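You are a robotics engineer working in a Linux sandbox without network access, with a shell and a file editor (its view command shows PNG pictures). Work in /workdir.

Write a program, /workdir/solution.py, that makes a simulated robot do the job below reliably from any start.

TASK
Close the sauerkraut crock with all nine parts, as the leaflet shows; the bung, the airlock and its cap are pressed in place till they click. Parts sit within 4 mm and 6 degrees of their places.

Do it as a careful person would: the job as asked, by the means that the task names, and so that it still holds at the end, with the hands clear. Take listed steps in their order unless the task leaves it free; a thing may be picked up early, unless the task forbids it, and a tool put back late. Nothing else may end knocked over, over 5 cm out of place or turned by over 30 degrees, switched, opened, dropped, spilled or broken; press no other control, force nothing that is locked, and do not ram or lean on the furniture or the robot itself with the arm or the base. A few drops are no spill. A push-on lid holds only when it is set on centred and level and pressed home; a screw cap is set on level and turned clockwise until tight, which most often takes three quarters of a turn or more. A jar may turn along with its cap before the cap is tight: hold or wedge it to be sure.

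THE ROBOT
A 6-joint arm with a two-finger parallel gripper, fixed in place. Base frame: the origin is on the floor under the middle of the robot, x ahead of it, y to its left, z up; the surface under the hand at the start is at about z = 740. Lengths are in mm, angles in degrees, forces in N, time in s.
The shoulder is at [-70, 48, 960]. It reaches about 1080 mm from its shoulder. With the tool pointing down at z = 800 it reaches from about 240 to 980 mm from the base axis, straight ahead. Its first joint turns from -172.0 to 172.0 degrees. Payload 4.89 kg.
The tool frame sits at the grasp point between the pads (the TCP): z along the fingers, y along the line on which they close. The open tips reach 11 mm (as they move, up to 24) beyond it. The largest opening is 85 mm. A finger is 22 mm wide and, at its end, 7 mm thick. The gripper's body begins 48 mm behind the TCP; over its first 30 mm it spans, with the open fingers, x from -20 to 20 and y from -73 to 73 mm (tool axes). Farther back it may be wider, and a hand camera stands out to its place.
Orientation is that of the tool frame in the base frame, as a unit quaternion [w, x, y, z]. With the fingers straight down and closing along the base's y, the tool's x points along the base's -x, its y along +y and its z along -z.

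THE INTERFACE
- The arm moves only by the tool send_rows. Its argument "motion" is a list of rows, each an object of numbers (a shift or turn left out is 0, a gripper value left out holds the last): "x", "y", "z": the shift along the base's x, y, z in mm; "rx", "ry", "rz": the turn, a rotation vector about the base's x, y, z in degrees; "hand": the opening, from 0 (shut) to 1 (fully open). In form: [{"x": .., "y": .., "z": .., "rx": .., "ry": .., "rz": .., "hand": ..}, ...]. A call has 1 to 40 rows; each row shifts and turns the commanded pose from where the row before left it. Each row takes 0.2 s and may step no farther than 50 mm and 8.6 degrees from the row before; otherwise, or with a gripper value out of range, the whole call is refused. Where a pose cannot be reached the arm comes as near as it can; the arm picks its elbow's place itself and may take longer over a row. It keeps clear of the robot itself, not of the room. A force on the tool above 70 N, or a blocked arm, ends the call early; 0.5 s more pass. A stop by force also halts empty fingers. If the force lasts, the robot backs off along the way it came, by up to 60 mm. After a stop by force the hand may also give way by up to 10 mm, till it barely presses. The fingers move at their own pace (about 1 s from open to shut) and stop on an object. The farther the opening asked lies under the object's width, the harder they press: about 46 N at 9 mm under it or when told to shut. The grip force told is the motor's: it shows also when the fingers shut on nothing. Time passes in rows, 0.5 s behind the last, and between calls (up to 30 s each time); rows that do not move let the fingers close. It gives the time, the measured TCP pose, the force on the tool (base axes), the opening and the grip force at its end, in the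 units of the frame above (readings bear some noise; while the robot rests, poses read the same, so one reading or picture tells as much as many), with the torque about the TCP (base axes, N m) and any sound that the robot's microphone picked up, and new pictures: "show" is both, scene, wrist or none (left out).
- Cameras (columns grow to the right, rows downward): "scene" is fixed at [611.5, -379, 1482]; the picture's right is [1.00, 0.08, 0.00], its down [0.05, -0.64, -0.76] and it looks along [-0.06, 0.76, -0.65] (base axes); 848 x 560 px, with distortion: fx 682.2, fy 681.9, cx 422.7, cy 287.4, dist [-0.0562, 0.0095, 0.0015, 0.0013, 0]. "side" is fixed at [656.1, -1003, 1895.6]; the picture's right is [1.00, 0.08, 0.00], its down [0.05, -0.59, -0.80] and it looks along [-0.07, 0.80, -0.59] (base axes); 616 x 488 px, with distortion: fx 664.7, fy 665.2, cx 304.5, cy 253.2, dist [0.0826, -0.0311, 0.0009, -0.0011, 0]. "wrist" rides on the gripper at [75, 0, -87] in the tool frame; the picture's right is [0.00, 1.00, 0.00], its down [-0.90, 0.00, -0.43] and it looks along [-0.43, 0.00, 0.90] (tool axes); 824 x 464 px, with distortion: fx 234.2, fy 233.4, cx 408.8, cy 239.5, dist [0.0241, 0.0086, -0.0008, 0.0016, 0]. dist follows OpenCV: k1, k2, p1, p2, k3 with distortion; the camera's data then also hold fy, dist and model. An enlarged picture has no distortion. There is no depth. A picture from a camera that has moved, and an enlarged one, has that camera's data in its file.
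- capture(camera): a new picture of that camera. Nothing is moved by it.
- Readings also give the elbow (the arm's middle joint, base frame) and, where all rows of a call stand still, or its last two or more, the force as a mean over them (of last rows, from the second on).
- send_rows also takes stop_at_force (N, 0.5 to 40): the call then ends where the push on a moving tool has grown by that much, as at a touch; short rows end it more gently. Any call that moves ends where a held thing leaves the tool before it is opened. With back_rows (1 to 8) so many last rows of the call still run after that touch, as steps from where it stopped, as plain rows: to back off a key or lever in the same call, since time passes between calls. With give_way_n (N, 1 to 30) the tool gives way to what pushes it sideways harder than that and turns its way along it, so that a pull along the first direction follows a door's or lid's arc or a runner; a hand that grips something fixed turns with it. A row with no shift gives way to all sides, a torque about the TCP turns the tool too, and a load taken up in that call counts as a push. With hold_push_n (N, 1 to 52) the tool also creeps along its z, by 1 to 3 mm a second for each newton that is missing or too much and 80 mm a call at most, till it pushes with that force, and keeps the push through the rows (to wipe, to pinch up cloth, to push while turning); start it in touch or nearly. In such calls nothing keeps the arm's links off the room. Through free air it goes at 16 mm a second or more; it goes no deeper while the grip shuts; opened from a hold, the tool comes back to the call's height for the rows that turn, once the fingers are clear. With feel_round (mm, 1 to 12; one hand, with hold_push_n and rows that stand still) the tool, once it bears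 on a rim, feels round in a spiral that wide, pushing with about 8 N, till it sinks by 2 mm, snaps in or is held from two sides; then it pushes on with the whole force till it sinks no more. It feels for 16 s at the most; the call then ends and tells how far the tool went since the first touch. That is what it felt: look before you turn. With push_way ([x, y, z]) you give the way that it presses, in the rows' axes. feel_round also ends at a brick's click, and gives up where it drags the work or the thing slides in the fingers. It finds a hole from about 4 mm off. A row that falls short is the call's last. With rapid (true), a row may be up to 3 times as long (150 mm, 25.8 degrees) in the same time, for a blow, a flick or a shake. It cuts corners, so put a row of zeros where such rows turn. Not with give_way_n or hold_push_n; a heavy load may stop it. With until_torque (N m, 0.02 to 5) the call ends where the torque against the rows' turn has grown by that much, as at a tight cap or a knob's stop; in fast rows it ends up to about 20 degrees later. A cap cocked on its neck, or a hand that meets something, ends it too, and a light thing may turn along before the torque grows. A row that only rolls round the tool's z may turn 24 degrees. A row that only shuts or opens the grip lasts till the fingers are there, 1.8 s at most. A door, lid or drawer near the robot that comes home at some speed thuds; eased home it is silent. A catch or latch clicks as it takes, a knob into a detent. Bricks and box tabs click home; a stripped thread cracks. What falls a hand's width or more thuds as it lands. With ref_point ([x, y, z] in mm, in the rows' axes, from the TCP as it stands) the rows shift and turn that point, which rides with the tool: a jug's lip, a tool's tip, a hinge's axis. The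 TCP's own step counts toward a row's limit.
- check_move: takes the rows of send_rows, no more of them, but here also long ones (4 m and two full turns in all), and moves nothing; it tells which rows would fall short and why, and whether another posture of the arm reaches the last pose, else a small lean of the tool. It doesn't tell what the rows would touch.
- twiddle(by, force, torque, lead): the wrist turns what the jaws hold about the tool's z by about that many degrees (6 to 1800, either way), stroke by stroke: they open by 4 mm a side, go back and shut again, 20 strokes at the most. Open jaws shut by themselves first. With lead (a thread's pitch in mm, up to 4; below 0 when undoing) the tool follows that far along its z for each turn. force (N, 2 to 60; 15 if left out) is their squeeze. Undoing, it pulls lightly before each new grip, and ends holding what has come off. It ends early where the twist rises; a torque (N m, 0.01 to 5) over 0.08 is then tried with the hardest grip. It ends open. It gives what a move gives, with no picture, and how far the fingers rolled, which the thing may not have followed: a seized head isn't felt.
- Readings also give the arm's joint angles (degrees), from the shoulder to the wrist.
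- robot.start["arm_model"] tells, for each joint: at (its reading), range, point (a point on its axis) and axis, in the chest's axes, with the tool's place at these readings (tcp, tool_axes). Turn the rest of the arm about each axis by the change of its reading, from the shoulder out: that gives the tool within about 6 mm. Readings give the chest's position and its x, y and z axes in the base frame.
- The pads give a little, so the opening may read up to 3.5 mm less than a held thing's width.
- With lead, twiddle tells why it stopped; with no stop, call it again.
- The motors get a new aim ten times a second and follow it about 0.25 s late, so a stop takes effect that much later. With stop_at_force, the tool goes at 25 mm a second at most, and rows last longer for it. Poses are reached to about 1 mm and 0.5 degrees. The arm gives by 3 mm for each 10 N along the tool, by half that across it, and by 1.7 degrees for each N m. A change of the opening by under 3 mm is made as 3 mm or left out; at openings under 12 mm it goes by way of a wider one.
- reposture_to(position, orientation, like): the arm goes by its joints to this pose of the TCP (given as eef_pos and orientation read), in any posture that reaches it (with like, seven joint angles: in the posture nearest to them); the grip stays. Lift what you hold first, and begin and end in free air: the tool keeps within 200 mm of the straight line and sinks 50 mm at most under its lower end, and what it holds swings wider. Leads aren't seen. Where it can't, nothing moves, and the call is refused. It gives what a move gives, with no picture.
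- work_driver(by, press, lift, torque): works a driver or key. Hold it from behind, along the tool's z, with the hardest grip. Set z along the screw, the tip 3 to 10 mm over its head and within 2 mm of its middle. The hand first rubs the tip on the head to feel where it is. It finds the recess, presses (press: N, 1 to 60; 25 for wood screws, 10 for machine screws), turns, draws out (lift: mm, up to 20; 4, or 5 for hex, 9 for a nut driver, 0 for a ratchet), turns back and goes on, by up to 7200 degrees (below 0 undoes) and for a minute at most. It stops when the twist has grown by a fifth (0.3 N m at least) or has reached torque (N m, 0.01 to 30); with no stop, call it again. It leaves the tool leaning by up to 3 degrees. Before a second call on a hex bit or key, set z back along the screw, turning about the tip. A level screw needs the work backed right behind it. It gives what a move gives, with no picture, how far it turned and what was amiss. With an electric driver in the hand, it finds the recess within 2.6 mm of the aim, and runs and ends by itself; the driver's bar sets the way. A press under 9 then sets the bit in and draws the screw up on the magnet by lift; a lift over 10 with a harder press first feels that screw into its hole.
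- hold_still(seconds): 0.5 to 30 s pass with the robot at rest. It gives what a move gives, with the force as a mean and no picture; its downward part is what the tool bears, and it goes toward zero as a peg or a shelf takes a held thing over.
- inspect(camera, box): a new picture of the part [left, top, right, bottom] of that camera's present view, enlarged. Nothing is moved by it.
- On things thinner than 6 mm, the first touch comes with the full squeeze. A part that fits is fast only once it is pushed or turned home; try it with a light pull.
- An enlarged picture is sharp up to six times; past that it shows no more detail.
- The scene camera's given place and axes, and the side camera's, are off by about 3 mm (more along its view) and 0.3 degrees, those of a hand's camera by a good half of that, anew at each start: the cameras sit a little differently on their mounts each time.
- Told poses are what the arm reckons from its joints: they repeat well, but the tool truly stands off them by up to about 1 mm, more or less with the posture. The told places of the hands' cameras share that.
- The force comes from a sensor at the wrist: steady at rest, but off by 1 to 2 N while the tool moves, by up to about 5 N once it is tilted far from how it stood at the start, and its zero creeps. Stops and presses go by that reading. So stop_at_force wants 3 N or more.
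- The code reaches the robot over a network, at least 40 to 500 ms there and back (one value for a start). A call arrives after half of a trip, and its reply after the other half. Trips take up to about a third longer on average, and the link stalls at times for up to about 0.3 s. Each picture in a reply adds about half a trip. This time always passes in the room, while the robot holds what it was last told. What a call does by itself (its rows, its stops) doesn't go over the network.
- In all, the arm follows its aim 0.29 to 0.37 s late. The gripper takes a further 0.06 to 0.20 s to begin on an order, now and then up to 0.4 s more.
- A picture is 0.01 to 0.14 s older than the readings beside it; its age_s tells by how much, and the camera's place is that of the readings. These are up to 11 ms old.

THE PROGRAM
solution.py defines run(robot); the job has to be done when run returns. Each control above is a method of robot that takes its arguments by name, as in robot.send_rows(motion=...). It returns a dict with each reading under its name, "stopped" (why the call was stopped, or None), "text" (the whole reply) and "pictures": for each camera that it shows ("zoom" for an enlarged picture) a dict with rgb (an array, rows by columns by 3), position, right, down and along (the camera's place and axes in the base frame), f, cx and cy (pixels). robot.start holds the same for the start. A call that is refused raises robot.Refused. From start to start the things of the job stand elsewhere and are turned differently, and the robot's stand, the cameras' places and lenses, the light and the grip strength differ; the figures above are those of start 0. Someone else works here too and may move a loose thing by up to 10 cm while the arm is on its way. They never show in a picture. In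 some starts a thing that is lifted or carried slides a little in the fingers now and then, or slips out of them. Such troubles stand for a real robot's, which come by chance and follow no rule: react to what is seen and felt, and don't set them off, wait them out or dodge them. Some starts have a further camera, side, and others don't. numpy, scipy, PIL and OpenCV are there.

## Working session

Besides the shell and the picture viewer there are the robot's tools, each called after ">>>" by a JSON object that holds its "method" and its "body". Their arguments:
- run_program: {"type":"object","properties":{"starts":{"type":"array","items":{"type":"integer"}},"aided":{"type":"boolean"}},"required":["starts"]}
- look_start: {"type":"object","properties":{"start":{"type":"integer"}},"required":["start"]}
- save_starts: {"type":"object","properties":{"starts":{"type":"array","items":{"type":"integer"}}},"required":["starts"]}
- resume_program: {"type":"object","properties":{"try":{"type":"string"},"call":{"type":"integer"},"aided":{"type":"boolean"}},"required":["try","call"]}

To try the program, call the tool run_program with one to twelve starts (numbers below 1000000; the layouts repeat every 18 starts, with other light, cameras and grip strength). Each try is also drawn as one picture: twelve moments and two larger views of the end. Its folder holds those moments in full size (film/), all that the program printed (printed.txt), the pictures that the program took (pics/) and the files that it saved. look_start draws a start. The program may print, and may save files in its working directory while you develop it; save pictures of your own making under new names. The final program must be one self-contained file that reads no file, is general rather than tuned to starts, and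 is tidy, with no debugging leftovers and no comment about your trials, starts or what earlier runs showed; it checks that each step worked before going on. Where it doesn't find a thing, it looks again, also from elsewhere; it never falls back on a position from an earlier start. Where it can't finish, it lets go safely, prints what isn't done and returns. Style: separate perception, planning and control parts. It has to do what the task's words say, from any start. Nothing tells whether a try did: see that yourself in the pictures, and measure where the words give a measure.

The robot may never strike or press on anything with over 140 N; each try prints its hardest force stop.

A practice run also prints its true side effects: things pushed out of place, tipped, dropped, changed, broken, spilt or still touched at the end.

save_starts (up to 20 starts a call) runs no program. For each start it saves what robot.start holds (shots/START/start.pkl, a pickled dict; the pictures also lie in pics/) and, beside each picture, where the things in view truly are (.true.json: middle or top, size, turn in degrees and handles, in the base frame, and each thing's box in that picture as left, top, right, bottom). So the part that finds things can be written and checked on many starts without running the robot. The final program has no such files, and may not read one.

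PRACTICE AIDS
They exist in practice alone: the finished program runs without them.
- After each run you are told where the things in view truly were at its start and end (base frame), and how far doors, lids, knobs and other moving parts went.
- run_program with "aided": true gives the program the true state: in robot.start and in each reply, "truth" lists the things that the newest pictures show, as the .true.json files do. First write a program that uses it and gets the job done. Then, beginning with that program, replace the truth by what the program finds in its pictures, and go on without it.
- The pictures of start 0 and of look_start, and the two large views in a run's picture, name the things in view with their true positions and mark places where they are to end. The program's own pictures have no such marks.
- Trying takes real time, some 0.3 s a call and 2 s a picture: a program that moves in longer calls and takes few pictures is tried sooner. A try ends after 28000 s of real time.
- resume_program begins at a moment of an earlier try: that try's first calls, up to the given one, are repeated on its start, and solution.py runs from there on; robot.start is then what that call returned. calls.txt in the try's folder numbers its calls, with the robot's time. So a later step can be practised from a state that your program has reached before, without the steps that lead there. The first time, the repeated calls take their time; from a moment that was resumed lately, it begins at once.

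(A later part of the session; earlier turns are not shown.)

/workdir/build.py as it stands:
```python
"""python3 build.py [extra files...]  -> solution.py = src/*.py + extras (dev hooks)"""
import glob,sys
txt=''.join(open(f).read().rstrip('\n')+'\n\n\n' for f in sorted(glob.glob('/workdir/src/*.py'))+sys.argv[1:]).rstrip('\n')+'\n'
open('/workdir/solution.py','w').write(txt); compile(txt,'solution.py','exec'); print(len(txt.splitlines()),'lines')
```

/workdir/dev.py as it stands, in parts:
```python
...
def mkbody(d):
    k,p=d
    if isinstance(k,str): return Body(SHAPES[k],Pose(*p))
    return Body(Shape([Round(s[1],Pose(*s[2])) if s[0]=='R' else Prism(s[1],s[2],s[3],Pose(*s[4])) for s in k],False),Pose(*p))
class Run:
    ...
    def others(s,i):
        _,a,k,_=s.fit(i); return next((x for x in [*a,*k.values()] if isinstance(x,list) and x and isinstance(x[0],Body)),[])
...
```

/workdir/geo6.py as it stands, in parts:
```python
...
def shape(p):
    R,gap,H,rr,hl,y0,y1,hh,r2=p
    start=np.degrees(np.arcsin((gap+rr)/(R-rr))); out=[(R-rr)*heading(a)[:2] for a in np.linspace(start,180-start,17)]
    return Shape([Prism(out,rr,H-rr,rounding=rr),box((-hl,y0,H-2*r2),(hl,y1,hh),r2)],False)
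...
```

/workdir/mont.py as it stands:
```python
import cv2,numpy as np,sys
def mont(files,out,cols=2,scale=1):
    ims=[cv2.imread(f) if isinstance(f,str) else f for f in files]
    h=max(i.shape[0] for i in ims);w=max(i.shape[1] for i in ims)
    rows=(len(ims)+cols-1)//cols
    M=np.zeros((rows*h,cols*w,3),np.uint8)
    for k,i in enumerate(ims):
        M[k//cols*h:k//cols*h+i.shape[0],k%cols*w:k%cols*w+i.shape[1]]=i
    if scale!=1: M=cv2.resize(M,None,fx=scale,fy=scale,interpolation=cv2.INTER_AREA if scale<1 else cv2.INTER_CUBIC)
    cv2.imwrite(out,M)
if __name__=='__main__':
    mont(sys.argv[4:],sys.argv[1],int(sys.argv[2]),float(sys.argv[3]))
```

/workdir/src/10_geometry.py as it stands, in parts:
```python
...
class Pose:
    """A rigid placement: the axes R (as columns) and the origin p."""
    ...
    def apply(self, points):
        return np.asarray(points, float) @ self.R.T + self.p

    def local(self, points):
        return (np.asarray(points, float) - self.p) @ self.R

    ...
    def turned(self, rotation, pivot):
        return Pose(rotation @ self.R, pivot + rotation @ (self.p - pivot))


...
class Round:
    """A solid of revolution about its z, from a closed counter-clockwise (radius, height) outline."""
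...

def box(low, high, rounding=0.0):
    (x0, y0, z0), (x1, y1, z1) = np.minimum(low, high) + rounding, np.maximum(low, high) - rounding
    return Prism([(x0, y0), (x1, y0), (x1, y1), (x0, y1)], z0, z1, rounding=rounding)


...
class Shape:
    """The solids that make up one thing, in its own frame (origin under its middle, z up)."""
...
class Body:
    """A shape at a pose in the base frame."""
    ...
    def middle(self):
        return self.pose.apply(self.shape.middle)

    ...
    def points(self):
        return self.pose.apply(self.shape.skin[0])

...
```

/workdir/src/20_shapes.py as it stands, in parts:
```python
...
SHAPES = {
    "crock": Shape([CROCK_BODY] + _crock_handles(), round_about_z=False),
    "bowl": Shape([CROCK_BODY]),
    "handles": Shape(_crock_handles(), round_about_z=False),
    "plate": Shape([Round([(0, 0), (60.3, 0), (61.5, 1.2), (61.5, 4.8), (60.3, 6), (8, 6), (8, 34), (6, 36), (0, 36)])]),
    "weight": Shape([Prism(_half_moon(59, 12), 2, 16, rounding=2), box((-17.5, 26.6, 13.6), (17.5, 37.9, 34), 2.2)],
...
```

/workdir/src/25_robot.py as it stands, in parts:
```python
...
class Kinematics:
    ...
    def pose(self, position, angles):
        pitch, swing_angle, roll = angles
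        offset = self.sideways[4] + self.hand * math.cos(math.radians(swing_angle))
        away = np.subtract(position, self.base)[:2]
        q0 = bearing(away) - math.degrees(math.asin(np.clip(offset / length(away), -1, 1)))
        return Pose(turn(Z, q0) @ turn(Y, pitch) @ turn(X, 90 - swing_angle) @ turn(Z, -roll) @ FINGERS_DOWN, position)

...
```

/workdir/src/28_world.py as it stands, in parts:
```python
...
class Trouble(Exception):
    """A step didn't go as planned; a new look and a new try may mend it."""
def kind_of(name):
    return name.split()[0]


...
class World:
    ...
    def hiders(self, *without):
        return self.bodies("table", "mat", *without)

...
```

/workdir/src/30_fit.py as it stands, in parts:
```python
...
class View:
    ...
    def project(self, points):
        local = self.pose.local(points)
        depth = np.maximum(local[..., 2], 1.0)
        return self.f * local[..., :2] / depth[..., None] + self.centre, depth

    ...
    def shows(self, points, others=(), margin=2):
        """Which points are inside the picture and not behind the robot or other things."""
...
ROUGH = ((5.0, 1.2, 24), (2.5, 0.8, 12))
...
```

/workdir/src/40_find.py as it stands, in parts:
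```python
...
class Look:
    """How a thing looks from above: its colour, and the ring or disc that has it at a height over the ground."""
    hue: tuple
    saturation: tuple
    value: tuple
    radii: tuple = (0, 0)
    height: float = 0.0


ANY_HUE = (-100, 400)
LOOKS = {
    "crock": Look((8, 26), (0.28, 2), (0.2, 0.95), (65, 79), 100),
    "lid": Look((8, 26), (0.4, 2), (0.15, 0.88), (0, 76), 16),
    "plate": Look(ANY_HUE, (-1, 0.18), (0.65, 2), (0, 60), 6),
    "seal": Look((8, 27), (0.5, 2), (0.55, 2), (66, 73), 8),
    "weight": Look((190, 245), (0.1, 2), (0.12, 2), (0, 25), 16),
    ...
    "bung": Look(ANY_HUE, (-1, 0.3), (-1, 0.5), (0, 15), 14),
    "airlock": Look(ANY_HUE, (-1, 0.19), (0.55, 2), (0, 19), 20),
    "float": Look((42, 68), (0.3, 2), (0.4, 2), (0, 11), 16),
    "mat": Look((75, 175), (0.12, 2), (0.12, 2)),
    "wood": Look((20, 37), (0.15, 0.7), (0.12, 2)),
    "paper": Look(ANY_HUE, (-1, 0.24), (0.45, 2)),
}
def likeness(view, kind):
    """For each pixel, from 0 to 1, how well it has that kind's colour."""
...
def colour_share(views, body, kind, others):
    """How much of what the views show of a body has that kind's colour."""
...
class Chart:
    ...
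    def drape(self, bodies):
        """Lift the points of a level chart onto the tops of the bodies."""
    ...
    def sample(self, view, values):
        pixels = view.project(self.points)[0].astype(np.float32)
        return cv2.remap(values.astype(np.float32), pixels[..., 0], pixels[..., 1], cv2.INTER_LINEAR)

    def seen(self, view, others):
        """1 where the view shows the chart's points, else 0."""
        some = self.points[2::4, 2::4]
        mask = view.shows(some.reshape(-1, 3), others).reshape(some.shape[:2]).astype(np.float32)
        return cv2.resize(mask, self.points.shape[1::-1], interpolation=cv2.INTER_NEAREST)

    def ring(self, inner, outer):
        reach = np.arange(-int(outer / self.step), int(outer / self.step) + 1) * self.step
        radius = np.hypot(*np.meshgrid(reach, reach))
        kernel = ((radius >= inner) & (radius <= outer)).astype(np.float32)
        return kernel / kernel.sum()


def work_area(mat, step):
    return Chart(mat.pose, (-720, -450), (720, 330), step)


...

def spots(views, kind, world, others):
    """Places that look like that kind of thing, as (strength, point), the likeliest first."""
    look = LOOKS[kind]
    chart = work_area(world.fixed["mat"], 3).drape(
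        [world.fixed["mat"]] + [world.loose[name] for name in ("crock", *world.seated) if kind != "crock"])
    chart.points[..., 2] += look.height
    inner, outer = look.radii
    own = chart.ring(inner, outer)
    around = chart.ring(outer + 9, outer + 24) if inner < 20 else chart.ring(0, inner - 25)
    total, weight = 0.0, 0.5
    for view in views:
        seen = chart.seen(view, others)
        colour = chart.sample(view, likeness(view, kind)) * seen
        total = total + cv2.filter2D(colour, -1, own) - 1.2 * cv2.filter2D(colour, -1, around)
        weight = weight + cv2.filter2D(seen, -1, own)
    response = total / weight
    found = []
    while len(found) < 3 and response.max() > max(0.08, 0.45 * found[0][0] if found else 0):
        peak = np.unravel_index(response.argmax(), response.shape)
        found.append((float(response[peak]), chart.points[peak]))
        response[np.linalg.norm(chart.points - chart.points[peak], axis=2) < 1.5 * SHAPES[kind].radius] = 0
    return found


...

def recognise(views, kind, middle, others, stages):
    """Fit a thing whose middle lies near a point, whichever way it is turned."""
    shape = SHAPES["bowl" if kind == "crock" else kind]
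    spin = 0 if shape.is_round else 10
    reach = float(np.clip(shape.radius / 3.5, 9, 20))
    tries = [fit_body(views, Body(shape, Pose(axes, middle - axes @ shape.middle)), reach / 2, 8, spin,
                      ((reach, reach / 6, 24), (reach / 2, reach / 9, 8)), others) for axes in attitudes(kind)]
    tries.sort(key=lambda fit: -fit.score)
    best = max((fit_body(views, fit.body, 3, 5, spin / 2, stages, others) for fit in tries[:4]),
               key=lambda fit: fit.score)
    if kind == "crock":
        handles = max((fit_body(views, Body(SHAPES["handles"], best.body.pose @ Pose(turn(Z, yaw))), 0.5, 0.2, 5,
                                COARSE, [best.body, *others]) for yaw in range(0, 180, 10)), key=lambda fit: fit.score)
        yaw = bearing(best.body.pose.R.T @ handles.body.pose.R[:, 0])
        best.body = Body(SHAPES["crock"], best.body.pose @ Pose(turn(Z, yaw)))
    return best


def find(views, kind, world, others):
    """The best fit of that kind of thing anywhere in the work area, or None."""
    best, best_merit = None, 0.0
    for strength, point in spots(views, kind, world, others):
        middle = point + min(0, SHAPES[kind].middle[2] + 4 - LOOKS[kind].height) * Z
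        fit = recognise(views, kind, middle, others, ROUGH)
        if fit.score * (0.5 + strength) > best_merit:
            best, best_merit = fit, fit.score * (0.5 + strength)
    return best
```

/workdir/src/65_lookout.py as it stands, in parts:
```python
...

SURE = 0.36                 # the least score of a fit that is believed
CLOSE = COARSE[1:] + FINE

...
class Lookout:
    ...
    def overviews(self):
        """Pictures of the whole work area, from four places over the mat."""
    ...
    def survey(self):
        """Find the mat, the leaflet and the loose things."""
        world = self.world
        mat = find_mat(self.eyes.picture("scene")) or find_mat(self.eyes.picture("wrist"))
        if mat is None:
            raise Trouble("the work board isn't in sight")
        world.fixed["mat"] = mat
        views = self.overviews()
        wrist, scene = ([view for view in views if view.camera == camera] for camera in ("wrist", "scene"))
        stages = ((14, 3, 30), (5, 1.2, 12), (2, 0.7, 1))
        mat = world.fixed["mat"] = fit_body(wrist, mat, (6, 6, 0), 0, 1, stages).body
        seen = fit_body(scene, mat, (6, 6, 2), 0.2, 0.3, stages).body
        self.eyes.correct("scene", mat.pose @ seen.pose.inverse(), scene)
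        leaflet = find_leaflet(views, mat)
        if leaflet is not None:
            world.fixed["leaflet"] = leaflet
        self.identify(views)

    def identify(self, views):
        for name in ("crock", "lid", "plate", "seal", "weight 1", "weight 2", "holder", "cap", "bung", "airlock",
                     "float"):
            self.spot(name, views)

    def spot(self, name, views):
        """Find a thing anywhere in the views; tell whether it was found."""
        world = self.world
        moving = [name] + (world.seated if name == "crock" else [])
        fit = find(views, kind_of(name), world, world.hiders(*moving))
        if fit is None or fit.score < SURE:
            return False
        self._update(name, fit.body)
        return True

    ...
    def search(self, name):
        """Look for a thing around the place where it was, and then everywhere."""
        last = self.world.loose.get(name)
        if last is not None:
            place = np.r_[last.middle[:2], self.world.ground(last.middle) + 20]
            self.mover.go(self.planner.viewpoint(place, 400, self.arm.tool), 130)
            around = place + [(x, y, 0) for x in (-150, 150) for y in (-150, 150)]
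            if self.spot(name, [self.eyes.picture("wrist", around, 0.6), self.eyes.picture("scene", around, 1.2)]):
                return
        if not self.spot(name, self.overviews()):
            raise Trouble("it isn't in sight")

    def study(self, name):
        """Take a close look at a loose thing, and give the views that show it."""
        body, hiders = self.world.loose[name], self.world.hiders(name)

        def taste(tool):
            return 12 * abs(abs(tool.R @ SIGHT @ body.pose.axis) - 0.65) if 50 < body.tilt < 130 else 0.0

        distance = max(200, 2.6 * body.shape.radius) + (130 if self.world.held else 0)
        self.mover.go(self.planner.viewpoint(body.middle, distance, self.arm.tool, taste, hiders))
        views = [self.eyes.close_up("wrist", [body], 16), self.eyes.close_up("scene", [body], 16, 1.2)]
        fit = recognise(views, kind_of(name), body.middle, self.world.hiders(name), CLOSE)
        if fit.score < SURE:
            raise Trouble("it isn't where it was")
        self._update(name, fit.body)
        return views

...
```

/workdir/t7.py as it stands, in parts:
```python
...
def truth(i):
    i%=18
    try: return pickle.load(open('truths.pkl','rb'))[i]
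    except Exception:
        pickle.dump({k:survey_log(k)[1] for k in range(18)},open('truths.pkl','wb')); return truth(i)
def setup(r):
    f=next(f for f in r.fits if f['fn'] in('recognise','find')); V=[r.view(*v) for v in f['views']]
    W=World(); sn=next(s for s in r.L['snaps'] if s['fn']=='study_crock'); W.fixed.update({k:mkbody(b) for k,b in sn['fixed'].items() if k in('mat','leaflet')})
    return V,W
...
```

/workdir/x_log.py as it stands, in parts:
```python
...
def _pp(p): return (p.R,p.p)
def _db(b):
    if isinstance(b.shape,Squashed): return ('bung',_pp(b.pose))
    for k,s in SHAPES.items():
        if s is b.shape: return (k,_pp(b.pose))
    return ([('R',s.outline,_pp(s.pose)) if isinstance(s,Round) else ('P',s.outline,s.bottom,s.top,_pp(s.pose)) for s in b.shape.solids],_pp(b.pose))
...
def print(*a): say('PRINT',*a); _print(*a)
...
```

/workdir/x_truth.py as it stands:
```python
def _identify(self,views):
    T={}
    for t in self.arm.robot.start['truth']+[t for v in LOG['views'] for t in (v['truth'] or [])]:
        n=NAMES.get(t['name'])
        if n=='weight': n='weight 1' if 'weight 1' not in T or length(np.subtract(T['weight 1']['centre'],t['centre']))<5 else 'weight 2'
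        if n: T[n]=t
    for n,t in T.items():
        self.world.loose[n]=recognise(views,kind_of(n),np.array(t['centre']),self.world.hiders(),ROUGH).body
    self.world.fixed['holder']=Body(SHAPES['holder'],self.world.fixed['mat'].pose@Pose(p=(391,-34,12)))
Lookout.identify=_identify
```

```bash
cd /workdir; cat > t8.py <<'E'
from t7 import *
r=Run(sys.argv[1]); V,W=setup(r); T=truth(int(sys.argv[1].split('start')[1]))
sn=next(s for s in r.L['snaps'] if s['fn']=='study_crock'); L={k:mkbody(b) for k,b in sn['loose'].items()}
W.loose={k:b for k,b in L.items() if k not in sys.argv[2:]}
ch=work_area(W.fixed['mat'],1.5); ch.points[...,2]+=20
ims=[]
for cam in('wrist','scene'):
    acc=0;w=1e-3
    for v in V:
        if v.camera==cam:
            s=ch.seen(v,[])[...,None]; acc=acc+s*np.dstack([ch.sample(v,v.rgb[...,c]) for c in(2,1,0)]); w=w+s
    ims.append(np.ascontiguousarray((acc/w).astype(np.uint8)))
for k in sys.argv[2:]:
    print(k,T[k]['centre'])
    for i,(s,p) in enumerate(spots(V,kind_of(k),W,W.hiders())):
        f=recognise(V,kind_of(k),p,W.hiders(),ROUGH); print('  ',i,round(s,2),p,round(f.score,2),round(colour_share(V,f.body,kind_of(k),W.hiders()),2),f.body.middle,round(f.body.tilt),[round(x,2) for x in f.scores.values()],'low %.1f'%(f.body.points[:,2].min()))
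        q=((ch.pose.local(p)[:2]-ch.low)/ch.step).astype(int)
        for im in ims: cv2.circle(im,tuple(q),14,(255,0,255),1); cv2.putText(im,k[0]+str(i),tuple(q+12),0,.5,(255,0,0),1)
cv2.imwrite('v/a.png',np.vstack(ims))
E
python3 t8.py 010_start1 airlock float 2>&1 | tail -12; sed -i 's|s.dir=sorted(glob.glob(f./workdir/runs/{name}\*.))\[-1\]|s.dir=sorted(glob.glob(f"/workdir/runs/{name}*"))[0]|' dev.py; grep -n "s.dir=" dev.py;  python3 t8.py 010_start1 airlock float
```

```text
airlock [683.0, 219.0, 770.0]
   0 0.74 [650.17  58.22 760.  ] 0.68 0.65 [647.14  65.09 757.12] 90 [0.61, 0.56, 0.69, 0.86] low 739.1
float [597.0, 219.0, 757.0]
   0 0.72 [679.7  206.75 768.  ] 0.82 0.82 [679.14 204.83 768.73] 1 [0.81, 0.79, 0.83, 0.82, 0.77, 0.82, 0.9] low 751.6
   1 0.36 [492.75 444.12 822.38] 0.44 0.9 [498.59 441.36 827.7 ] 104 [0.56, 0.42, 0.33, 0.47, 0.45] low 813.7
   2 0.33 [537.37 382.65 867.47] 0.4 0.52 [541.21 389.29 866.13] 88 [0.58, 0.22, 0.35, 0.45, 0.42] low 855.0
43:        s.dir=sorted(glob.glob(f"/workdir/runs/{name}*"))[0] if not name.startswith('runs') else name
airlock [683.0, 219.0, 770.0]
   0 0.72 [697.66 227.43 772.  ] 0.57 0.64 [699.14 232.79 770.08] 89 [0.74, 0.01, 0.49, 0.61, 0.61] low 752.2
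   1 0.64 [462.13 798.04 760.  ] 0.62 0.94 [465.7  814.31 760.86] 88 [0.63, 0.63, 0.52, 0.69] low 742.4
   2 0.58 [532.14 728.04 760.  ] 0.47 0.95 [552.32 731.2  756.53] 87 [0.39, 0.59, 0.42] low 737.9
float [597.0, 219.0, 757.0]
   0 0.57 [848.29  51.38 756.  ] 0.4 0.54 [854.04  55.53 756.25] 166 [0.2, 0.33, 0.72] low 737.4
   1 0.55 [962.84  98.06 756.  ] 0.38 0.39 [957.95  85.71 752.51] 93 [0.38] low 741.2
   2 0.46 [960.71 180.79 756.  ] 0.37 0.84 [963.84 180.89 750.8 ] 84 [0.29, 0.45] low 738.7
```

View /workdir/v/a.png

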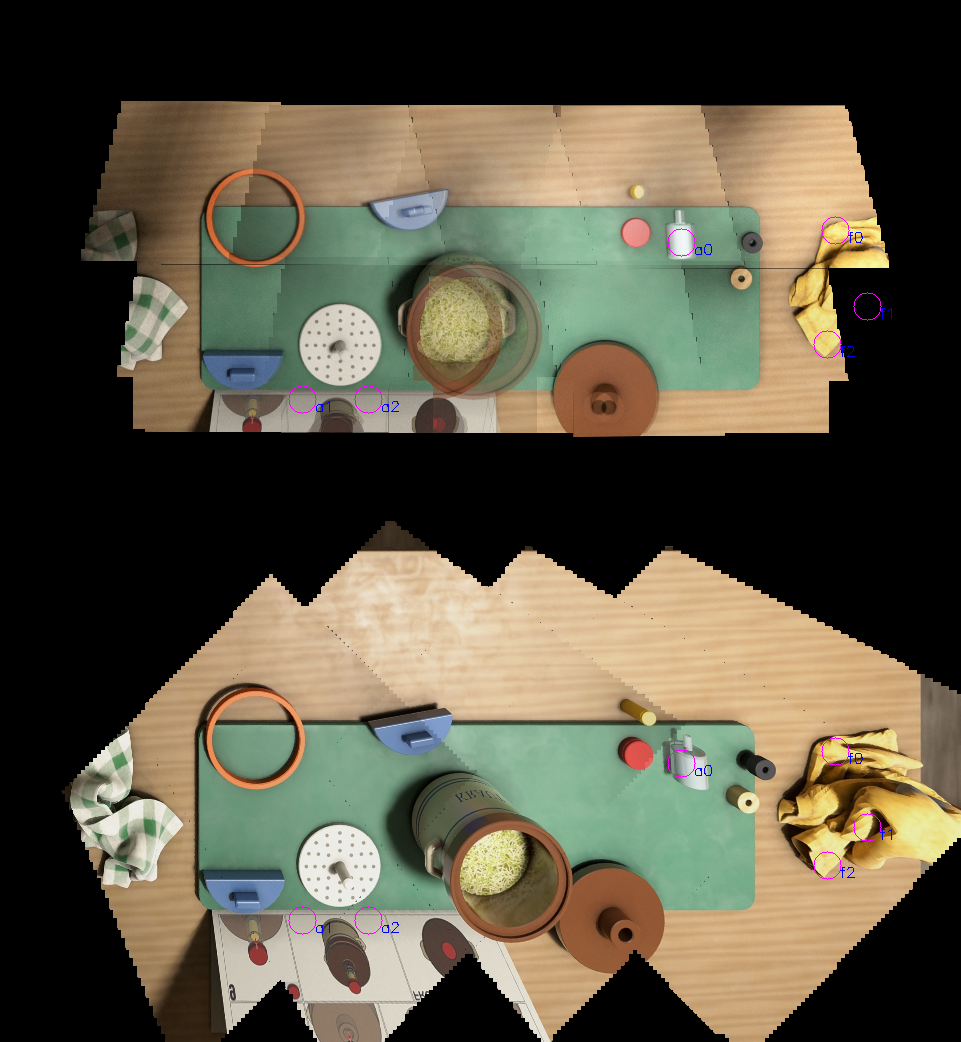

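```bash
cd /workdir; python3 - <<'E'
def sub(f,a,b):
    s=open(f).read(); assert a in s,(f,a); open(f,'w').write(s.replace(a,b))
sub('src/10_geometry.py','''def box(low, high''','''class Heap:
    """A crumpled cloth: it rises from the edge of its footprint, a grid of flags that begins at `low`."""

    def __init__(self, footprint, low, step, height):
        self.low, self.step = np.array(low, float), step
        inside = (ndimage.distance_transform_edt(footprint) - ndimage.distance_transform_edt(~footprint)) * step
        self.tops = np.minimum(inside - 6, height)

    def _top(self, points):
        return ndimage.map_coordinates(self.tops, ((points[:, :2] - self.low) / self.step).T[::-1], order=1,
                                       mode="nearest")

    def hides(self, eye, points):
        return (self._top(points) > -6) & (points[:, 2] < 60)

    def distance(self, points):
        return 0.7 * (points[:, 2] - self._top(points))

    def hull(self):
        rows, columns = np.nonzero(self.tops > -6)
        return np.c_[self.low + self.step * np.c_[columns, rows], np.maximum(self.tops[rows, columns], 0)]


def box(low, high''')
sub('src/40_find.py','''    height: float = 0.0

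''','''    height: float = 0.0
    heart: tuple = None     # the middle of that patch in the thing's frame, where it isn't the thing's middle

''')
sub('src/40_find.py','(0, 19), 20),','(0, 19), 20, (0, 0, 44)),')
sub('src/40_find.py','''def spots(views''','''def find_cloth(views, world):
    """Cloth that has the float's colour, or None."""
    chart = work_area(world.fixed["mat"], 3)
    chart.points[..., 2] += 15
    seen = [chart.seen(view, world.hiders()) for view in views]
    share = sum(chart.sample(view, likeness(view, "cloth")) * mask for view, mask in zip(views, seen))
    footprint = cv2.GaussianBlur(share / np.maximum(sum(seen), 1), (0, 0), 1.5) > 0.4
    footprint = ndimage.binary_opening(ndimage.binary_fill_holes(footprint), chart.ring(0, 21) > 0)
    if not footprint.any():
        return None
    return Body(Shape([Heap(footprint, chart.low, chart.step, 100)], round_about_z=False), chart.pose)


def spots(views''')
sub('src/40_find.py','''    "mat": Look(''','''    "cloth": Look((38, 68), (0.35, 2), (0.12, 2)),
    "mat": Look(''')
sub('src/40_find.py','''    "wood": Look((20, 37), (0.15, 0.7), (0.12, 2)),
''','')
sub('src/40_find.py','while len(found) < 3 and response.max() > max(0.08, 0.45 * found[0][0] if found else 0):','while len(found) < 7 and response.max() > max(0.06, 0.25 * found[0][0] if found else 0):')
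sub('src/40_find.py','''def recognise(views, kind, middle, others, stages):
    """Fit a thing whose middle lies near a point, whichever way it is turned."""''','''def heart(kind):
    return np.array(LOOKS[kind].heart or SHAPES[kind].middle, float)


def recognise(views, kind, point, others, stages):
    """Fit a thing whose heart lies near a point, whichever way it is turned."""''')
sub('src/40_find.py','Pose(axes, middle - axes @ shape.middle)','Pose(axes, point - axes @ heart(kind))')
s=open('src/40_find.py').read()
s=s[:s.index('def find(views')]+'''def is_credible(fit, views, kind, others):
    """Whether a fit is good, has the right colour, and doesn't lie inside something else."""
    points = fit.body.points
    return (fit.score > SURE and colour_share(views, fit.body, kind, others) > (0.05 if kind == "crock" else 0.15)
            and all(np.mean(other.distance(points, 0) < -3) < 0.1 for other in others))


def find(views, kind, world, others):
    """The best fit of that kind of thing anywhere in the work area, or None."""
    best, best_merit = None, 0.0
    for strength, point in spots(views, kind, world, others):
        point = point + min(0, SHAPES[kind].middle[2] + 4 - LOOKS[kind].height) * Z
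        fit = recognise(views, kind, point, others, ROUGH)
        merit = fit.score + 0.15 * strength
        if merit > best_merit and is_credible(fit, views, kind, others):
            best, best_merit = fit, merit
            if fit.score > CERTAIN:
                break
    return best
'''
s=s.replace('''ANY_HUE =''','''SURE, CERTAIN = 0.36, 0.7    # the least score of a fit that is believed, and of one that ends a search
ANY_HUE =''')
open('src/40_find.py','w').write(s)
sub('src/65_lookout.py','''SURE = 0.36                 # the least score of a fit that is believed
''','')
sub('src/65_lookout.py','if fit is None or fit.score < SURE:','if fit is None:')
sub('src/65_lookout.py','''        fit = recognise(views, kind_of(name), body.middle, self.world.hiders(name), CLOSE)
        if fit.score < SURE:''','''        kind, hiders = kind_of(name), self.world.hiders(name, "cloth")
        fit = recognise(views, kind, body.pose.apply(heart(kind)), hiders, CLOSE)
        if not is_credible(fit, views, kind, [] if name == "crock" else hiders):''')
sub('src/65_lookout.py','''        for name in ("crock", "lid", "plate", "seal", "weight 1", "weight 2", "holder", "cap", "bung", "airlock",
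                     "float"):
            self.spot(name, views)
''','''        """Large and plain things come first, so that they aren't taken for the others."""
        for name in ("crock", "lid", "plate", "seal", "weight 1", "weight 2", "cap", "bung", "airlock"):
            self.spot(name, views)
        cloth = find_cloth(views, self.world)
        if cloth is not None:
            self.world.fixed["cloth"] = cloth
        for name in ("holder", "float"):
            self.spot(name, views)
''')
sub('x_log.py','''    if isinstance(b.shape,Squashed)''','''    if isinstance(b.shape.solids[0],Heap): return ([('H',vars(b.shape.solids[0]))],_pp(b.pose))
    if isinstance(b.shape,Squashed)''')
sub('dev.py','''    return Body(Shape([Round(s[1]''','''    if k[0][0]=='H':
        h=Heap.__new__(Heap); vars(h).update(k[0][1]); return Body(Shape([h],False),Pose(*p))
    return Body(Shape([Round(s[1]''')
sub('x_truth.py',"np.array(t['centre'])","np.array(t['centre'])")
E
OMP_NUM_THREADS=1 python3 t7.py 013 010_start1
```

```text
013_start0 29s cro .77/.19 lid .80/.68 pla .73/.82 sea .74/.41 wei .73/.93 wei .73/.93 cap .73/.57 bun .82/.61 air .56/.87 hol .77/.27 flo .77/.58
013_start13 28s cro .73/.27 lid .80/.81 pla .73/.67 sea .82/.59 wei .78/.71 wei .77/.62 cap .78/.86 bun .84/.68 air .68/.66 hol .77/.46 flo .82/.64
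013_start15 19s cro .79/.18 lid .79/.67 pla .68/.68 sea .80/.51 wei .80/.82 wei .80/.82 cap .77/.81 bun .81/.78 air .79/.64 hol .00/.00 flo .75/.48
013_start2 18s cro .76/.24 lid .82/.76 pla .76/.70 sea .83/.54 wei .79/.83 wei .78/.82 cap .84/.83 bun .78/.76 air .75/.76 hol .78/.32 flo .79/.50
010_start1 24s cro .74/.23 lid .70/.79 pla .70/.68 sea .74/.57 wei .72/.72 wei .78/.88 cap .78/.72 bun .77/.79 air .71/.78 hol .76/.33 flo .61/.41 BAD float:514
010_start13 29s cro .72/.26 lid .80/.81 pla .75/.39 sea .82/.61 wei .78/.70 wei .76/.61 cap .78/.86 bun .83/.71 air .68/.65 hol .77/.33 flo .82/.82
```

```bash
cd /workdir; cat > t8.py <<'E'
from t7 import *
r=Run(sys.argv[1]); V,W=setup(r); T=truth(int(sys.argv[1].split('start')[1]))
sn=next(s for s in r.L['snaps'] if s['fn']=='study_crock'); L={k:mkbody(b) for k,b in sn['loose'].items()}
k=sys.argv[2]; W.loose={n:b for n,b in L.items() if n!=k}
c=find_cloth(V,W)
if c and k in('float','holder'): W.fixed['cloth']=c; print('cloth',W.fixed['mat'].pose.local(c.middle),c.shape.size)
print(k,T[k]['centre'])
for i,(s,p) in enumerate(spots(V,kind_of(k),W,W.hiders())):
    f=recognise(V,kind_of(k),p,W.hiders(),ROUGH); print('  ',i,round(s,2),p,round(f.score,2),round(colour_share(V,f.body,kind_of(k),W.hiders()),2),f.body.middle,round(f.body.tilt),[round(x,2) for x in f.scores.values()],'low %.1f'%(f.body.points[:,2].min()))
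for v in V:
    p=np.array([T[k]['centre']])+[0,0,10]
    if v.shows(p)[0]:
        x,y=v.project(p)[0][0].astype(int); print(v.camera,[round(float(np.median(c[y-3:y+4,x-3:x+4])),2) for c in v.hsv],end='; ')
E
python3 t8.py 010_start1 float
```

```text
cloth [594.  -24.   19.5] [246. 210.  39.]
float [597.0, 219.0, 757.0]
   0 0.64 [848.29  51.38 756.  ] 0.46 0.56 [858.76  48.53 754.3 ] 53 [0.3, 0.43, 0.66] low 736.2
   1 0.56 [1060.43    0.49  756.  ] 0.61 0.41 [1059.26   -6.05  758.02] 88 [0.61] low 747.0
   2 0.55 [962.84  98.06 756.  ] 0.38 0.39 [957.95  85.71 752.51] 93 [0.38] low 741.2
   3 0.46 [897.09 -22.86 756.  ] 0.43 0.29 [901.14 -22.28 762.12] 101 [0.43] low 748.8
   4 0.4 [536.4  566.82 823.03] 0.41 0.9 [540.69 569.02 813.94] 79 [0.47, 0.36, 0.29, 0.52] low 800.6
   5 0.38 [956.47 138.36 756.  ] 0.47 0.53 [959.24 146.95 755.96] 74 [0.47] low 741.6
   6 0.36 [553.38 507.43 823.35] 0.34 0.66 [555.87 507.38 820.61] 88 [0.34, 0.3, 0.31, 0.39] low 809.5
wrist [44.76, 0.57, 0.87]; scene [45.97, 0.77, 0.77]; wrist [60.0, 0.01, 0.99]; scene [57.5, 0.3, 0.93]; scene [56.25, 0.34, 0.93]; 
```

```bash
cd /workdir; python3 - <<'E'
def sub(f,a,b):
    s=open(f).read(); assert a in s,(f,a); open(f,'w').write(s.replace(a,b))
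sub('src/40_find.py','''    chart = work_area(world.fixed["mat"], 3).drape(
        [world.fixed["mat"]] + [world.loose[name] for name in ("crock", *world.seated) if kind != "crock"])
''','''    may_be_on_crock = kind != "crock" and (kind == "plate" or world.seated)
    chart = work_area(world.fixed["mat"], 3).drape(
        [world.fixed["mat"]] + [world.loose[name] for name in ("crock", *world.seated)
                                if may_be_on_crock and name in world.loose])
''')
sub('src/40_find.py','''    total, weight = 0.0, 0.5
    for view in views:
        seen = chart.seen(view, others)
''','''    total, weight = 0.0, 0.4 * len(views) ** 0.5
    for view in views:
        seen = chart.seen(view, others)
        if look.hue != ANY_HUE:
            seen = seen * (1 - chart.sample(view, likeness(view, "glare")))
''')
sub('src/40_find.py','''    "mat": Look(''','''    "glare": Look(ANY_HUE, (-1, 0.2), (0.93, 2)),
    "mat": Look(''')
sub('src/40_find.py','while len(found) < 7 and response.max() > max(0.06, 0.25','while len(found) < 10 and response.max() > max(0.05, 0.2')
sub('src/40_find.py','(0, 0), 1.5) > 0.4','(0, 0), 2) > 0.33')
sub('src/40_find.py','''        merit = fit.score + 0.15 * strength
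        if merit > best_merit and is_credible(fit, views, kind, others):
            best, best_merit = fit, merit
            if fit.score > CERTAIN:
                break''','''        merit = fit.score * (1 if len(fit.scores) > 1 else 0.75)
        if merit > best_merit and is_credible(fit, views, kind, others):
            best, best_merit = fit, merit
            if merit > CERTAIN:
                break''')
sub('src/65_lookout.py','''        if not self.spot(name, self.overviews()):
            raise Trouble("it isn't in sight")''','''        views = self.overviews()
        if not self.spot(name, views) and not (self.world.fixed.pop("cloth", None) and self.spot(name, views)):
            raise Trouble("it isn't in sight")''')
E
python3 t8.py 010_start1 float | head -6; OMP_NUM_THREADS=1 python3 t7.py 013 010_start1 | cut -c1-200 | grep -c BAD; python3 build.py x_log.py
```

```text
cloth [594.   -24.    28.54] [252.   216.    57.07]
float [597.0, 219.0, 757.0]
   0 0.24 [894.97 -24.98 756.  ] 0.45 0.34 [900.71 -22.15 762.35] 101 [0.45] low 749.0
   1 0.24 [617.05 214.69 756.  ] 0.54 0.16 [620.53 214.71 739.54] 1 [0.12, 0.76, 0.13, 0.83, 0.84] low 722.4
   2 0.23 [952.25 -22.86 756.  ] 0.7 0.27 [955.31 -10.43 752.37] 83 [0.7] low 740.2
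   3 0.17 [1017.99  123.52  756.  ] 0.28 0.03 [1011.66  126.51  745.03] 87 [0.28] low 734.0
0
2041 lines
```

>>> {"method": "run_program", "body": {"starts": [0,1,2,3,4,5]}}

```text
start 0: the program ran to its end; ended at 317 s after 182 calls; force stops 0; side effects: none; picture: runs/014_start0/film.png
truly, at the start (base frame, mm): sauerkraut crock middle [521.0, 354.0, 800.0], turned -143.0 degrees; press plate middle [515.0, 699.0, 770.0], turned -45.0 degrees; half-moon weight middle [603.0, 550.0, 769.0], turned -11.0 degrees; half-moon weight middle [391.0, 814.0, 769.0], turned 80.0 degrees; crock seal middle [348.0, 595.0, 757.0], turned -172.0 degrees; crock lid middle [948.0, 345.0, 770.0], turned -25.0 degrees; airlock float middle [658.0, 289.0, 769.0], turned -153.0 degrees; rubber bung middle [852.0, 128.0, 752.0], turned -116.0 degrees; airlock middle [702.0, 332.0, 770.0], turned 140.0 degrees; airlock cap middle [740.0, 153.0, 752.0], turned -73.0 degrees
truly, at the end (base frame, mm): sauerkraut crock middle [521.0, 354.0, 800.0], turned -143.0 degrees; press plate middle [518.0, 352.0, 821.0], turned -81.0 degrees; half-moon weight middle [540.0, 323.0, 826.0], turned -143.0 degrees; half-moon weight middle [391.0, 814.0, 769.0], turned 80.0 degrees; crock seal middle [348.0, 595.0, 757.0], turned -172.0 degrees; crock lid middle [948.0, 345.0, 770.0], turned -25.0 degrees; airlock float middle [658.0, 289.0, 769.0], turned -153.0 degrees; rubber bung middle [852.0, 128.0, 752.0], turned -116.0 degrees; airlock middle [701.0, 333.0, 770.0], turned 147.0 degrees; airlock cap middle [740.0, 153.0, 752.0], turned -73.0 degrees; green work board middle [615.0, 502.0, 754.0], turned -45.0 degrees
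weight 2: it isn't where it was; looking again
weight 2: it isn't where it was
weight 2: there is no way to take it
weight 2: it isn't where it was; looking again
weight 2: it isn't where it was
weight 2: it isn't where it was; looking again
weight 2: it isn't where it was
weight 2: it isn't where it was; looking again
weight 2: it isn't where it was
weight 2: it isn't where it was; looking again
weight 2: it isn't where it was
weight 2: it isn't where it was; looking again
weight 2: it isn't where it was
weight 2: it isn't where it was; looking again
weight 2: it isn't where it was
Stopping: gave up on the weight 2.
Not done: weight 2, seal, lid, bung, airlock, float, cap.

start 1: the program ran to its end; ended at 506 s after 289 calls; force stops 0; side effects: none; picture: runs/014_start1/film.png
truly, at the start (base frame, mm): sauerkraut crock middle [523.0, 523.0, 804.0], turned -45.0 degrees; press plate middle [444.0, 699.0, 770.0], turned -45.0 degrees; half-moon weight middle [379.0, 481.0, 769.0], turned -55.0 degrees; half-moon weight middle [366.0, 826.0, 769.0], turned -45.0 degrees; crock seal middle [218.0, 653.0, 757.0], turned -122.0 degrees; crock lid middle [775.0, 468.0, 770.0], turned -126.0 degrees; airlock float middle [597.0, 219.0, 757.0], turned 94.0 degrees; rubber bung middle [768.0, 153.0, 764.0], turned 113.0 degrees; airlock middle [683.0, 219.0, 770.0], turned -139.0 degrees; airlock cap middle [637.0, 265.0, 758.0], turned 166.0 degrees; yellow t-shirt middle [925.0, 81.0, 772.0], its own corners (two of the hem, then the upper outer ends) [[984.0, 28.0, 741.0], [927.0, 73.0, 741.0], [959.0, 185.0, 741.0], [909.0, -12.0, 741.0]], the middle of its top edge [881.0, 156.0, 745.0], 20% lying open
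truly, at the end (base frame, mm): sauerkraut crock middle [523.0, 523.0, 804.0], turned -45.0 degrees; press plate middle [523.0, 523.0, 825.0], turned -39.0 degrees; half-moon weight middle [548.0, 549.0, 830.0], turned -43.0 degrees; half-moon weight middle [499.0, 499.0, 830.0], turned 136.0 degrees; crock seal middle [523.0, 523.0, 857.0], turned -166.0 degrees; crock lid middle [523.0, 524.0, 874.0], turned -29.0 degrees; airlock float middle [597.0, 219.0, 757.0], turned 94.0 degrees; rubber bung middle [523.0, 524.0, 893.0], turned 110.0 degrees; airlock middle [523.0, 524.0, 919.0], turned 9.0 degrees; airlock cap middle [637.0, 265.0, 758.0], turned 166.0 degrees; yellow t-shirt middle [925.0, 80.0, 771.0], its own corners (two of the hem, then the upper outer ends) [[984.0, 28.0, 741.0], [927.0, 73.0, 741.0], [959.0, 185.0, 741.0], [909.0, -12.0, 741.0]], the middle of its top edge [881.0, 156.0, 745.0], 21% lying open
weight 1: it doesn't go in
weight 2: it isn't where it was; looking again
float: it isn't where it was; looking again
float: no clear way for the arm
float: it isn't where it was; looking again
float: no clear way for the arm
float: it isn't where it was; looking again
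float: no clear way for the arm
float: it isn't where it was; looking again
float: no clear way for the arm
float: it isn't where it was; looking again
float: no clear way for the arm
float: it isn't where it was; looking again
float: no clear way for the arm
float: it isn't where it was; looking again
float: no clear way for the arm
float: it isn't where it was; looking again
float: no clear way for the arm
Stopping: gave up on the float.
The hand couldn't draw back: out of reach, approached as far as the arm can.
Not done: float, cap.

start 2: the program ran to its end; ended at 210 s after 152 calls; force stops 0; side effects: none; picture: runs/014_start2/film.png
truly, at the start (base frame, mm): sauerkraut crock middle [417.0, 559.0, 804.0], turned -45.0 degrees; press plate middle [338.0, 734.0, 770.0], turned -45.0 degrees; half-moon weight middle [264.0, 446.0, 763.0], turned 29.0 degrees; half-moon weight middle [260.0, 861.0, 769.0], turned -45.0 degrees; crock seal middle [166.0, 746.0, 757.0], turned -45.0 degrees; crock lid middle [691.0, 431.0, 770.0], turned -106.0 degrees; airlock float middle [483.0, 243.0, 757.0], turned 15.0 degrees; rubber bung middle [661.0, 149.0, 754.0], turned -139.0 degrees; airlock middle [568.0, 345.0, 770.0], turned -66.0 degrees; airlock cap middle [594.0, 188.0, 758.0], turned 20.0 degrees
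truly, at the end (base frame, mm): sauerkraut crock middle [417.0, 559.0, 804.0], turned -45.0 degrees; press plate middle [338.0, 734.0, 770.0], turned -45.0 degrees; half-moon weight middle [264.0, 446.0, 763.0], turned 29.0 degrees; half-moon weight middle [260.0, 861.0, 769.0], turned -45.0 degrees; crock seal middle [166.0, 746.0, 757.0], turned -45.0 degrees; crock lid middle [691.0, 431.0, 770.0], turned -106.0 degrees; airlock float middle [483.0, 243.0, 757.0], turned 15.0 degrees; rubber bung middle [661.0, 149.0, 754.0], turned -139.0 degrees; airlock middle [568.0, 345.0, 770.0], turned -66.0 degrees; airlock cap middle [594.0, 188.0, 758.0], turned 20.0 degrees; crock leaflet middle [473.0, 841.0, 873.0], turned -45.0 degrees; green work board middle [438.0, 537.0, 754.0], turned -45.0 degrees
plate: it isn't where it was; looking again
plate: it isn't where it was
plate: it isn't where it was; looking again
plate: it isn't where it was
plate: it isn't where it was; looking again
plate: it isn't where it was
plate: it isn't where it was; looking again
plate: it isn't where it was
plate: it isn't where it was; looking again
plate: it isn't where it was
plate: it isn't where it was; looking again
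plate: it isn't where it was
plate: it isn't where it was; looking again
plate: it isn't where it was
plate: it isn't where it was; looking again
plate: it isn't where it was
Stopping: gave up on the plate.
Not done: plate, weight 1, weight 2, seal, lid, bung, airlock, float, cap.

start 3: the program ran to its end; ended at 726 s after 378 calls; force stops 0; side effects: none; picture: runs/014_start3/film.png
truly, at the start (base frame, mm): sauerkraut crock middle [597.0, 550.0, 804.0], turned 87.0 degrees; press plate middle [515.0, 769.0, 770.0], turned -45.0 degrees; half-moon weight middle [363.0, 550.0, 762.0], turned -134.0 degrees; half-moon weight middle [437.0, 897.0, 769.0], turned -45.0 degrees; crock seal middle [343.0, 781.0, 757.0], turned -45.0 degrees; crock lid middle [896.0, 373.0, 770.0], turned -67.0 degrees; airlock float middle [687.0, 391.0, 769.0], turned -106.0 degrees; rubber bung middle [819.0, 262.0, 764.0], turned 139.0 degrees; airlock middle [763.0, 126.0, 758.0], turned 67.0 degrees; airlock cap middle [622.0, 303.0, 746.0], turned 33.0 degrees
truly, at the end (base frame, mm): sauerkraut crock middle [597.0, 550.0, 804.0], turned 87.0 degrees; press plate middle [598.0, 550.0, 825.0], turned -21.0 degrees; half-moon weight middle [563.0, 553.0, 830.0], turned 86.0 degrees; half-moon weight middle [437.0, 897.0, 769.0], turned -45.0 degrees; crock seal middle [597.0, 550.0, 857.0], turned -94.0 degrees; crock lid middle [597.0, 550.0, 874.0], turned -34.0 degrees; airlock float middle [597.0, 549.0, 929.0], turned -171.0 degrees; rubber bung middle [597.0, 550.0, 893.0], turned -162.0 degrees; airlock middle [597.0, 550.0, 919.0], turned 23.0 degrees; airlock cap middle [597.0, 550.0, 951.0], turned 83.0 degrees; green work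 board middle [615.0, 573.0, 754.0], turned -45.0 degrees; crock leaflet middle [650.0, 877.0, 873.0], turned -45.0 degrees
weight 2: it isn't where it was; looking again
weight 2: the fingers didn't close on it as they should
weight 2: it isn't where it was; looking again
weight 2: the fingers didn't close on it as they should
bung: it isn't where it was; looking again
The crock is closed.

start 4: the program ran to its end; ended at 635 s after 316 calls; force stops 0; side effects: none; picture: runs/014_start4/film.png
truly, at the start (base frame, mm): sauerkraut crock middle [459.0, 271.0, 800.0], turned 58.0 degrees; press plate middle [556.0, 476.0, 770.0], turned 68.0 degrees; half-moon weight middle [375.0, 450.0, 769.0], turned 131.0 degrees; half-moon weight middle [401.0, 720.0, 769.0], turned -45.0 degrees; crock seal middle [307.0, 605.0, 757.0], turned -45.0 degrees; crock lid middle [761.0, 342.0, 770.0], turned 167.0 degrees; airlock float middle [672.0, 214.0, 769.0], turned -109.0 degrees; rubber bung middle [706.0, 33.0, 752.0], turned 41.0 degrees; airlock middle [688.0, 102.0, 770.0], turned -88.0 degrees; airlock cap middle [791.0, 44.0, 758.0], turned 73.0 degrees
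truly, at the end (base frame, mm): sauerkraut crock middle [459.0, 271.0, 800.0], turned 58.0 degrees; press plate middle [456.0, 267.0, 821.0], turned 104.0 degrees; half-moon weight middle [426.0, 287.0, 825.0], turned 58.0 degrees; half-moon weight middle [485.0, 248.0, 827.0], turned -123.0 degrees; crock seal middle [455.0, 267.0, 853.0], turned -84.0 degrees; crock lid middle [453.0, 265.0, 870.0], turned -152.0 degrees; airlock float middle [448.0, 260.0, 924.0], turned -126.0 degrees; rubber bung middle [451.0, 263.0, 889.0], turned 57.0 degrees; airlock middle [449.0, 261.0, 914.0], turned -86.0 degrees; airlock cap middle [446.0, 258.0, 946.0], turned 121.0 degrees; green work board middle [580.0, 396.0, 754.0], turned -45.0 degrees
weight 2: it isn't where it was; looking again
airlock: it isn't where it was; looking again
float: it isn't where it was; looking again
The crock is closed.

start 5: the program ran to its end; ended at 305 s after 151 calls; force stops 0; side effects: none; picture: runs/014_start5/film.png
truly, at the start (base frame, mm): sauerkraut crock middle [531.0, 473.0, 804.0], turned -29.0 degrees; press plate middle [479.0, 734.0, 770.0], turned -45.0 degrees; half-moon weight middle [384.0, 617.0, 769.0], turned -45.0 degrees; half-moon weight middle [401.0, 861.0, 769.0], turned -45.0 degrees; crock seal middle [307.0, 746.0, 757.0], turned -45.0 degrees; crock lid middle [871.0, 449.0, 770.0], turned -16.0 degrees; airlock float middle [667.0, 191.0, 757.0], turned -13.0 degrees; rubber bung middle [644.0, 255.0, 752.0], turned -147.0 degrees; airlock middle [707.0, 350.0, 770.0], turned 5.0 degrees; airlock cap middle [616.0, 111.0, 746.0], turned 23.0 degrees
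truly, at the end (base frame, mm): sauerkraut crock middle [531.0, 474.0, 804.0], turned -29.0 degrees; press plate middle [523.0, 653.0, 770.0], turned -33.0 degrees; half-moon weight middle [384.0, 617.0, 769.0], turned -45.0 degrees; half-moon weight middle [401.0, 861.0, 769.0], turned -45.0 degrees; crock seal middle [307.0, 746.0, 757.0], turned -45.0 degrees; crock lid middle [872.0, 449.0, 770.0], turned -16.0 degrees; airlock float middle [667.0, 191.0, 757.0], turned -13.0 degrees; rubber bung middle [644.0, 255.0, 752.0], turned -147.0 degrees; airlock middle [707.0, 350.0, 770.0], turned 5.0 degrees; airlock cap middle [616.0, 111.0, 746.0], turned 23.0 degrees; crock leaflet middle [615.0, 841.0, 873.0], turned -45.0 degrees; green work board middle [580.0, 538.0, 754.0], turned -45.0 degrees
plate: it doesn't go in
plate: it doesn't go in
plate: it doesn't go in
plate: it doesn't go in
plate: it doesn't go in
plate: it doesn't go in
plate: it doesn't go in
plate: it doesn't go in
Stopping: gave up on the plate.
Not done: plate, weight 1, weight 2, seal, lid, bung, airlock, float, cap.
```

```bash
cd /workdir
for s in 0 2 3; do echo == $s; grep "fit.* find\|recognise\|TROUBLE" runs/014_start$s/log.txt | cut -c1-140 | awk 'NR<=11{printf "%s %s %s|",$3,$6,$0~/mid/?substr($0,index($0,"mid")+4,20):""; next} NR==12{print ""} NR<=20'; done
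```

```text
== 0
crock 0.77 [521.4 354.9 800.2] |lid 0.80 [949.1 345.6 770. ] |plate 0.73 [514.3 699.2 771.7] |seal 0.74 [348.1 596.  758.7] |weight 0.74 [603.3 552.2 767.5] |weight 0.73 [603.4 552.2 767.6] |cap 0.73 [741.  153.6 750.8] |bung 0.82 [853.1 128.9 751.8] |airlock 0.56 [702.9 333.  769.2] |holder 0.77 [867.5 203.3 758.4] |float 0.77 [658.8 290.1 769.4] |
  fit15 recognise crock v [14, 15] 0.58 [0.54, 0.61] mid [521.5 354.4 800.1] tilt 7.4 yaw 37.2 
  fit17 recognise plate v [17, 18] 0.68 [0.62, 0.75] mid [515.  699.2 770.1] tilt 0.1 yaw -0.0 
  fit24 recognise weight v [24, 25] 0.58 [0.56, 0.61] mid [602.2 551.4 767.1] tilt 1.3 yaw -10.3 
  fit31 recognise weight v [31, 32] 0.04 [0.02, 0.05] mid [584.4 554.2 766.9] tilt 1.7 yaw -54.9 
TROUBLE in study it isn't where it was
  fit32 find weight v [33, 34] 0.81 [0.81] mid [542.3 303.1 845.6] tilt 5.9 yaw -140.6 
  fit33 recognise weight v [35, 36] 0.74 [0.76, 0.59] mid [542.  325.7 817.2] tilt 10.7 yaw -143.1 
TROUBLE in study it isn't where it was
  fit34 recognise weight v [37, 38] 0.63 [0.45, 0.82] mid [540.5 323.  825.1] tilt 6.2 yaw -142.3 
== 2
crock 0.76 [417.  559.7 804.6] |lid 0.82 [691.3 432.2 770.6] |plate 0.76 [337.9 735.2 771.1] |seal 0.83 [166.3 747.  758.9] |weight 0.80 [264.8 447.1 762.2] |weight 0.79 [260.  862.3 770. ] |cap 0.85 [594.4 189.2 758. ] |bung 0.78 [661.7 150.3 754.4] |airlock 0.76 [568.5 346.5 767.6] |holder 0.78 [690.9 239.6 757.1] |float 0.80 [483.3 244.  755. ] |
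  fit15 recognise crock v [14, 15] 0.61 [0.68, 0.55] mid [417.6 559.2 804.1] tilt 0.1 yaw 133.8 
  fit17 recognise plate v [17, 18] 0.77 [0.72, 0.82] mid [337.9 734.2 770.3] tilt 0.1 yaw -0.0 
TROUBLE in study it isn't where it was
  fit18 find plate v 12 0.75 [0.8, 0.78, 0.71, 0.7] mid [337.9 733.4 770.3] tilt 0.2 yaw -0.0 
  fit19 recognise plate v [33, 34] 0.75 [0.76, 0.74] mid [338.  734.5 770.4] tilt 0.1 yaw -0.0 
TROUBLE in study it isn't where it was
  fit20 recognise plate v [35, 36] 0.75 [0.77, 0.73] mid [338.2 734.8 770.5] tilt 0.1 yaw -0.0 
TROUBLE in study it isn't where it was
  fit21 find plate v 12 0.75 [0.82, 0.79, 0.7, 0.69] mid [338.  735.2 771. ] tilt 0.2 yaw -0.0 
== 3
crock 0.71 [596.7 551.1 804.5] |lid 0.77 [896.4 373.7 770.1] |plate 0.70 [514.3 770.1 772.1] |seal 0.76 [342.9 782.3 759.9] |weight 0.74 [362.1 551.5 760.4] |weight 0.75 [362.1 551.5 760.3] |cap 0.82 [621.4 304.5 744.1] |bung 0.79 [819.9 263.5 763.7] |airlock 0.63 [763.5 126.4 753.6] |holder 0.80 [867.1 274.  757.6] |float 0.79 [686.6 392.6 768.8] |
  fit15 recognise crock v [14, 15] 0.48 [0.55, 0.41] mid [595.9 550.6 804.4] tilt 0.9 yaw 87.3 
  fit17 recognise plate v [17, 18] 0.66 [0.6, 0.71] mid [515.9 768.9 770.9] tilt 0.4 yaw 0.0 
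  fit24 recognise weight v [24, 25] 0.65 [0.68, 0.63] mid [364.4 550.7 759.6] tilt 9.6 yaw -134.2 
  fit31 recognise weight v [31, 32] 0.38 [0.44, 0.32] mid [385.4 563.  765. ] tilt 9.3 yaw 134.9 
TROUBLE in study it isn't where it was
  fit32 find weight v [33, 34] 0.55 [0.68, 0.12] mid [613.9 547.  850.5] tilt 7.4 yaw -95.2 
  fit33 recognise weight v [35, 36] 0.37 [0.5, 0.25] mid [630.6 552.3 854.3] tilt 8.6 yaw -93.2 
TROUBLE in take the fingers didn't close on it as they should
  fit35 recognise weight v [38, 39] 0.64 [0.63, 0.65] mid [632.3 545.7 833.7] tilt 0.3 yaw -93.0 
```

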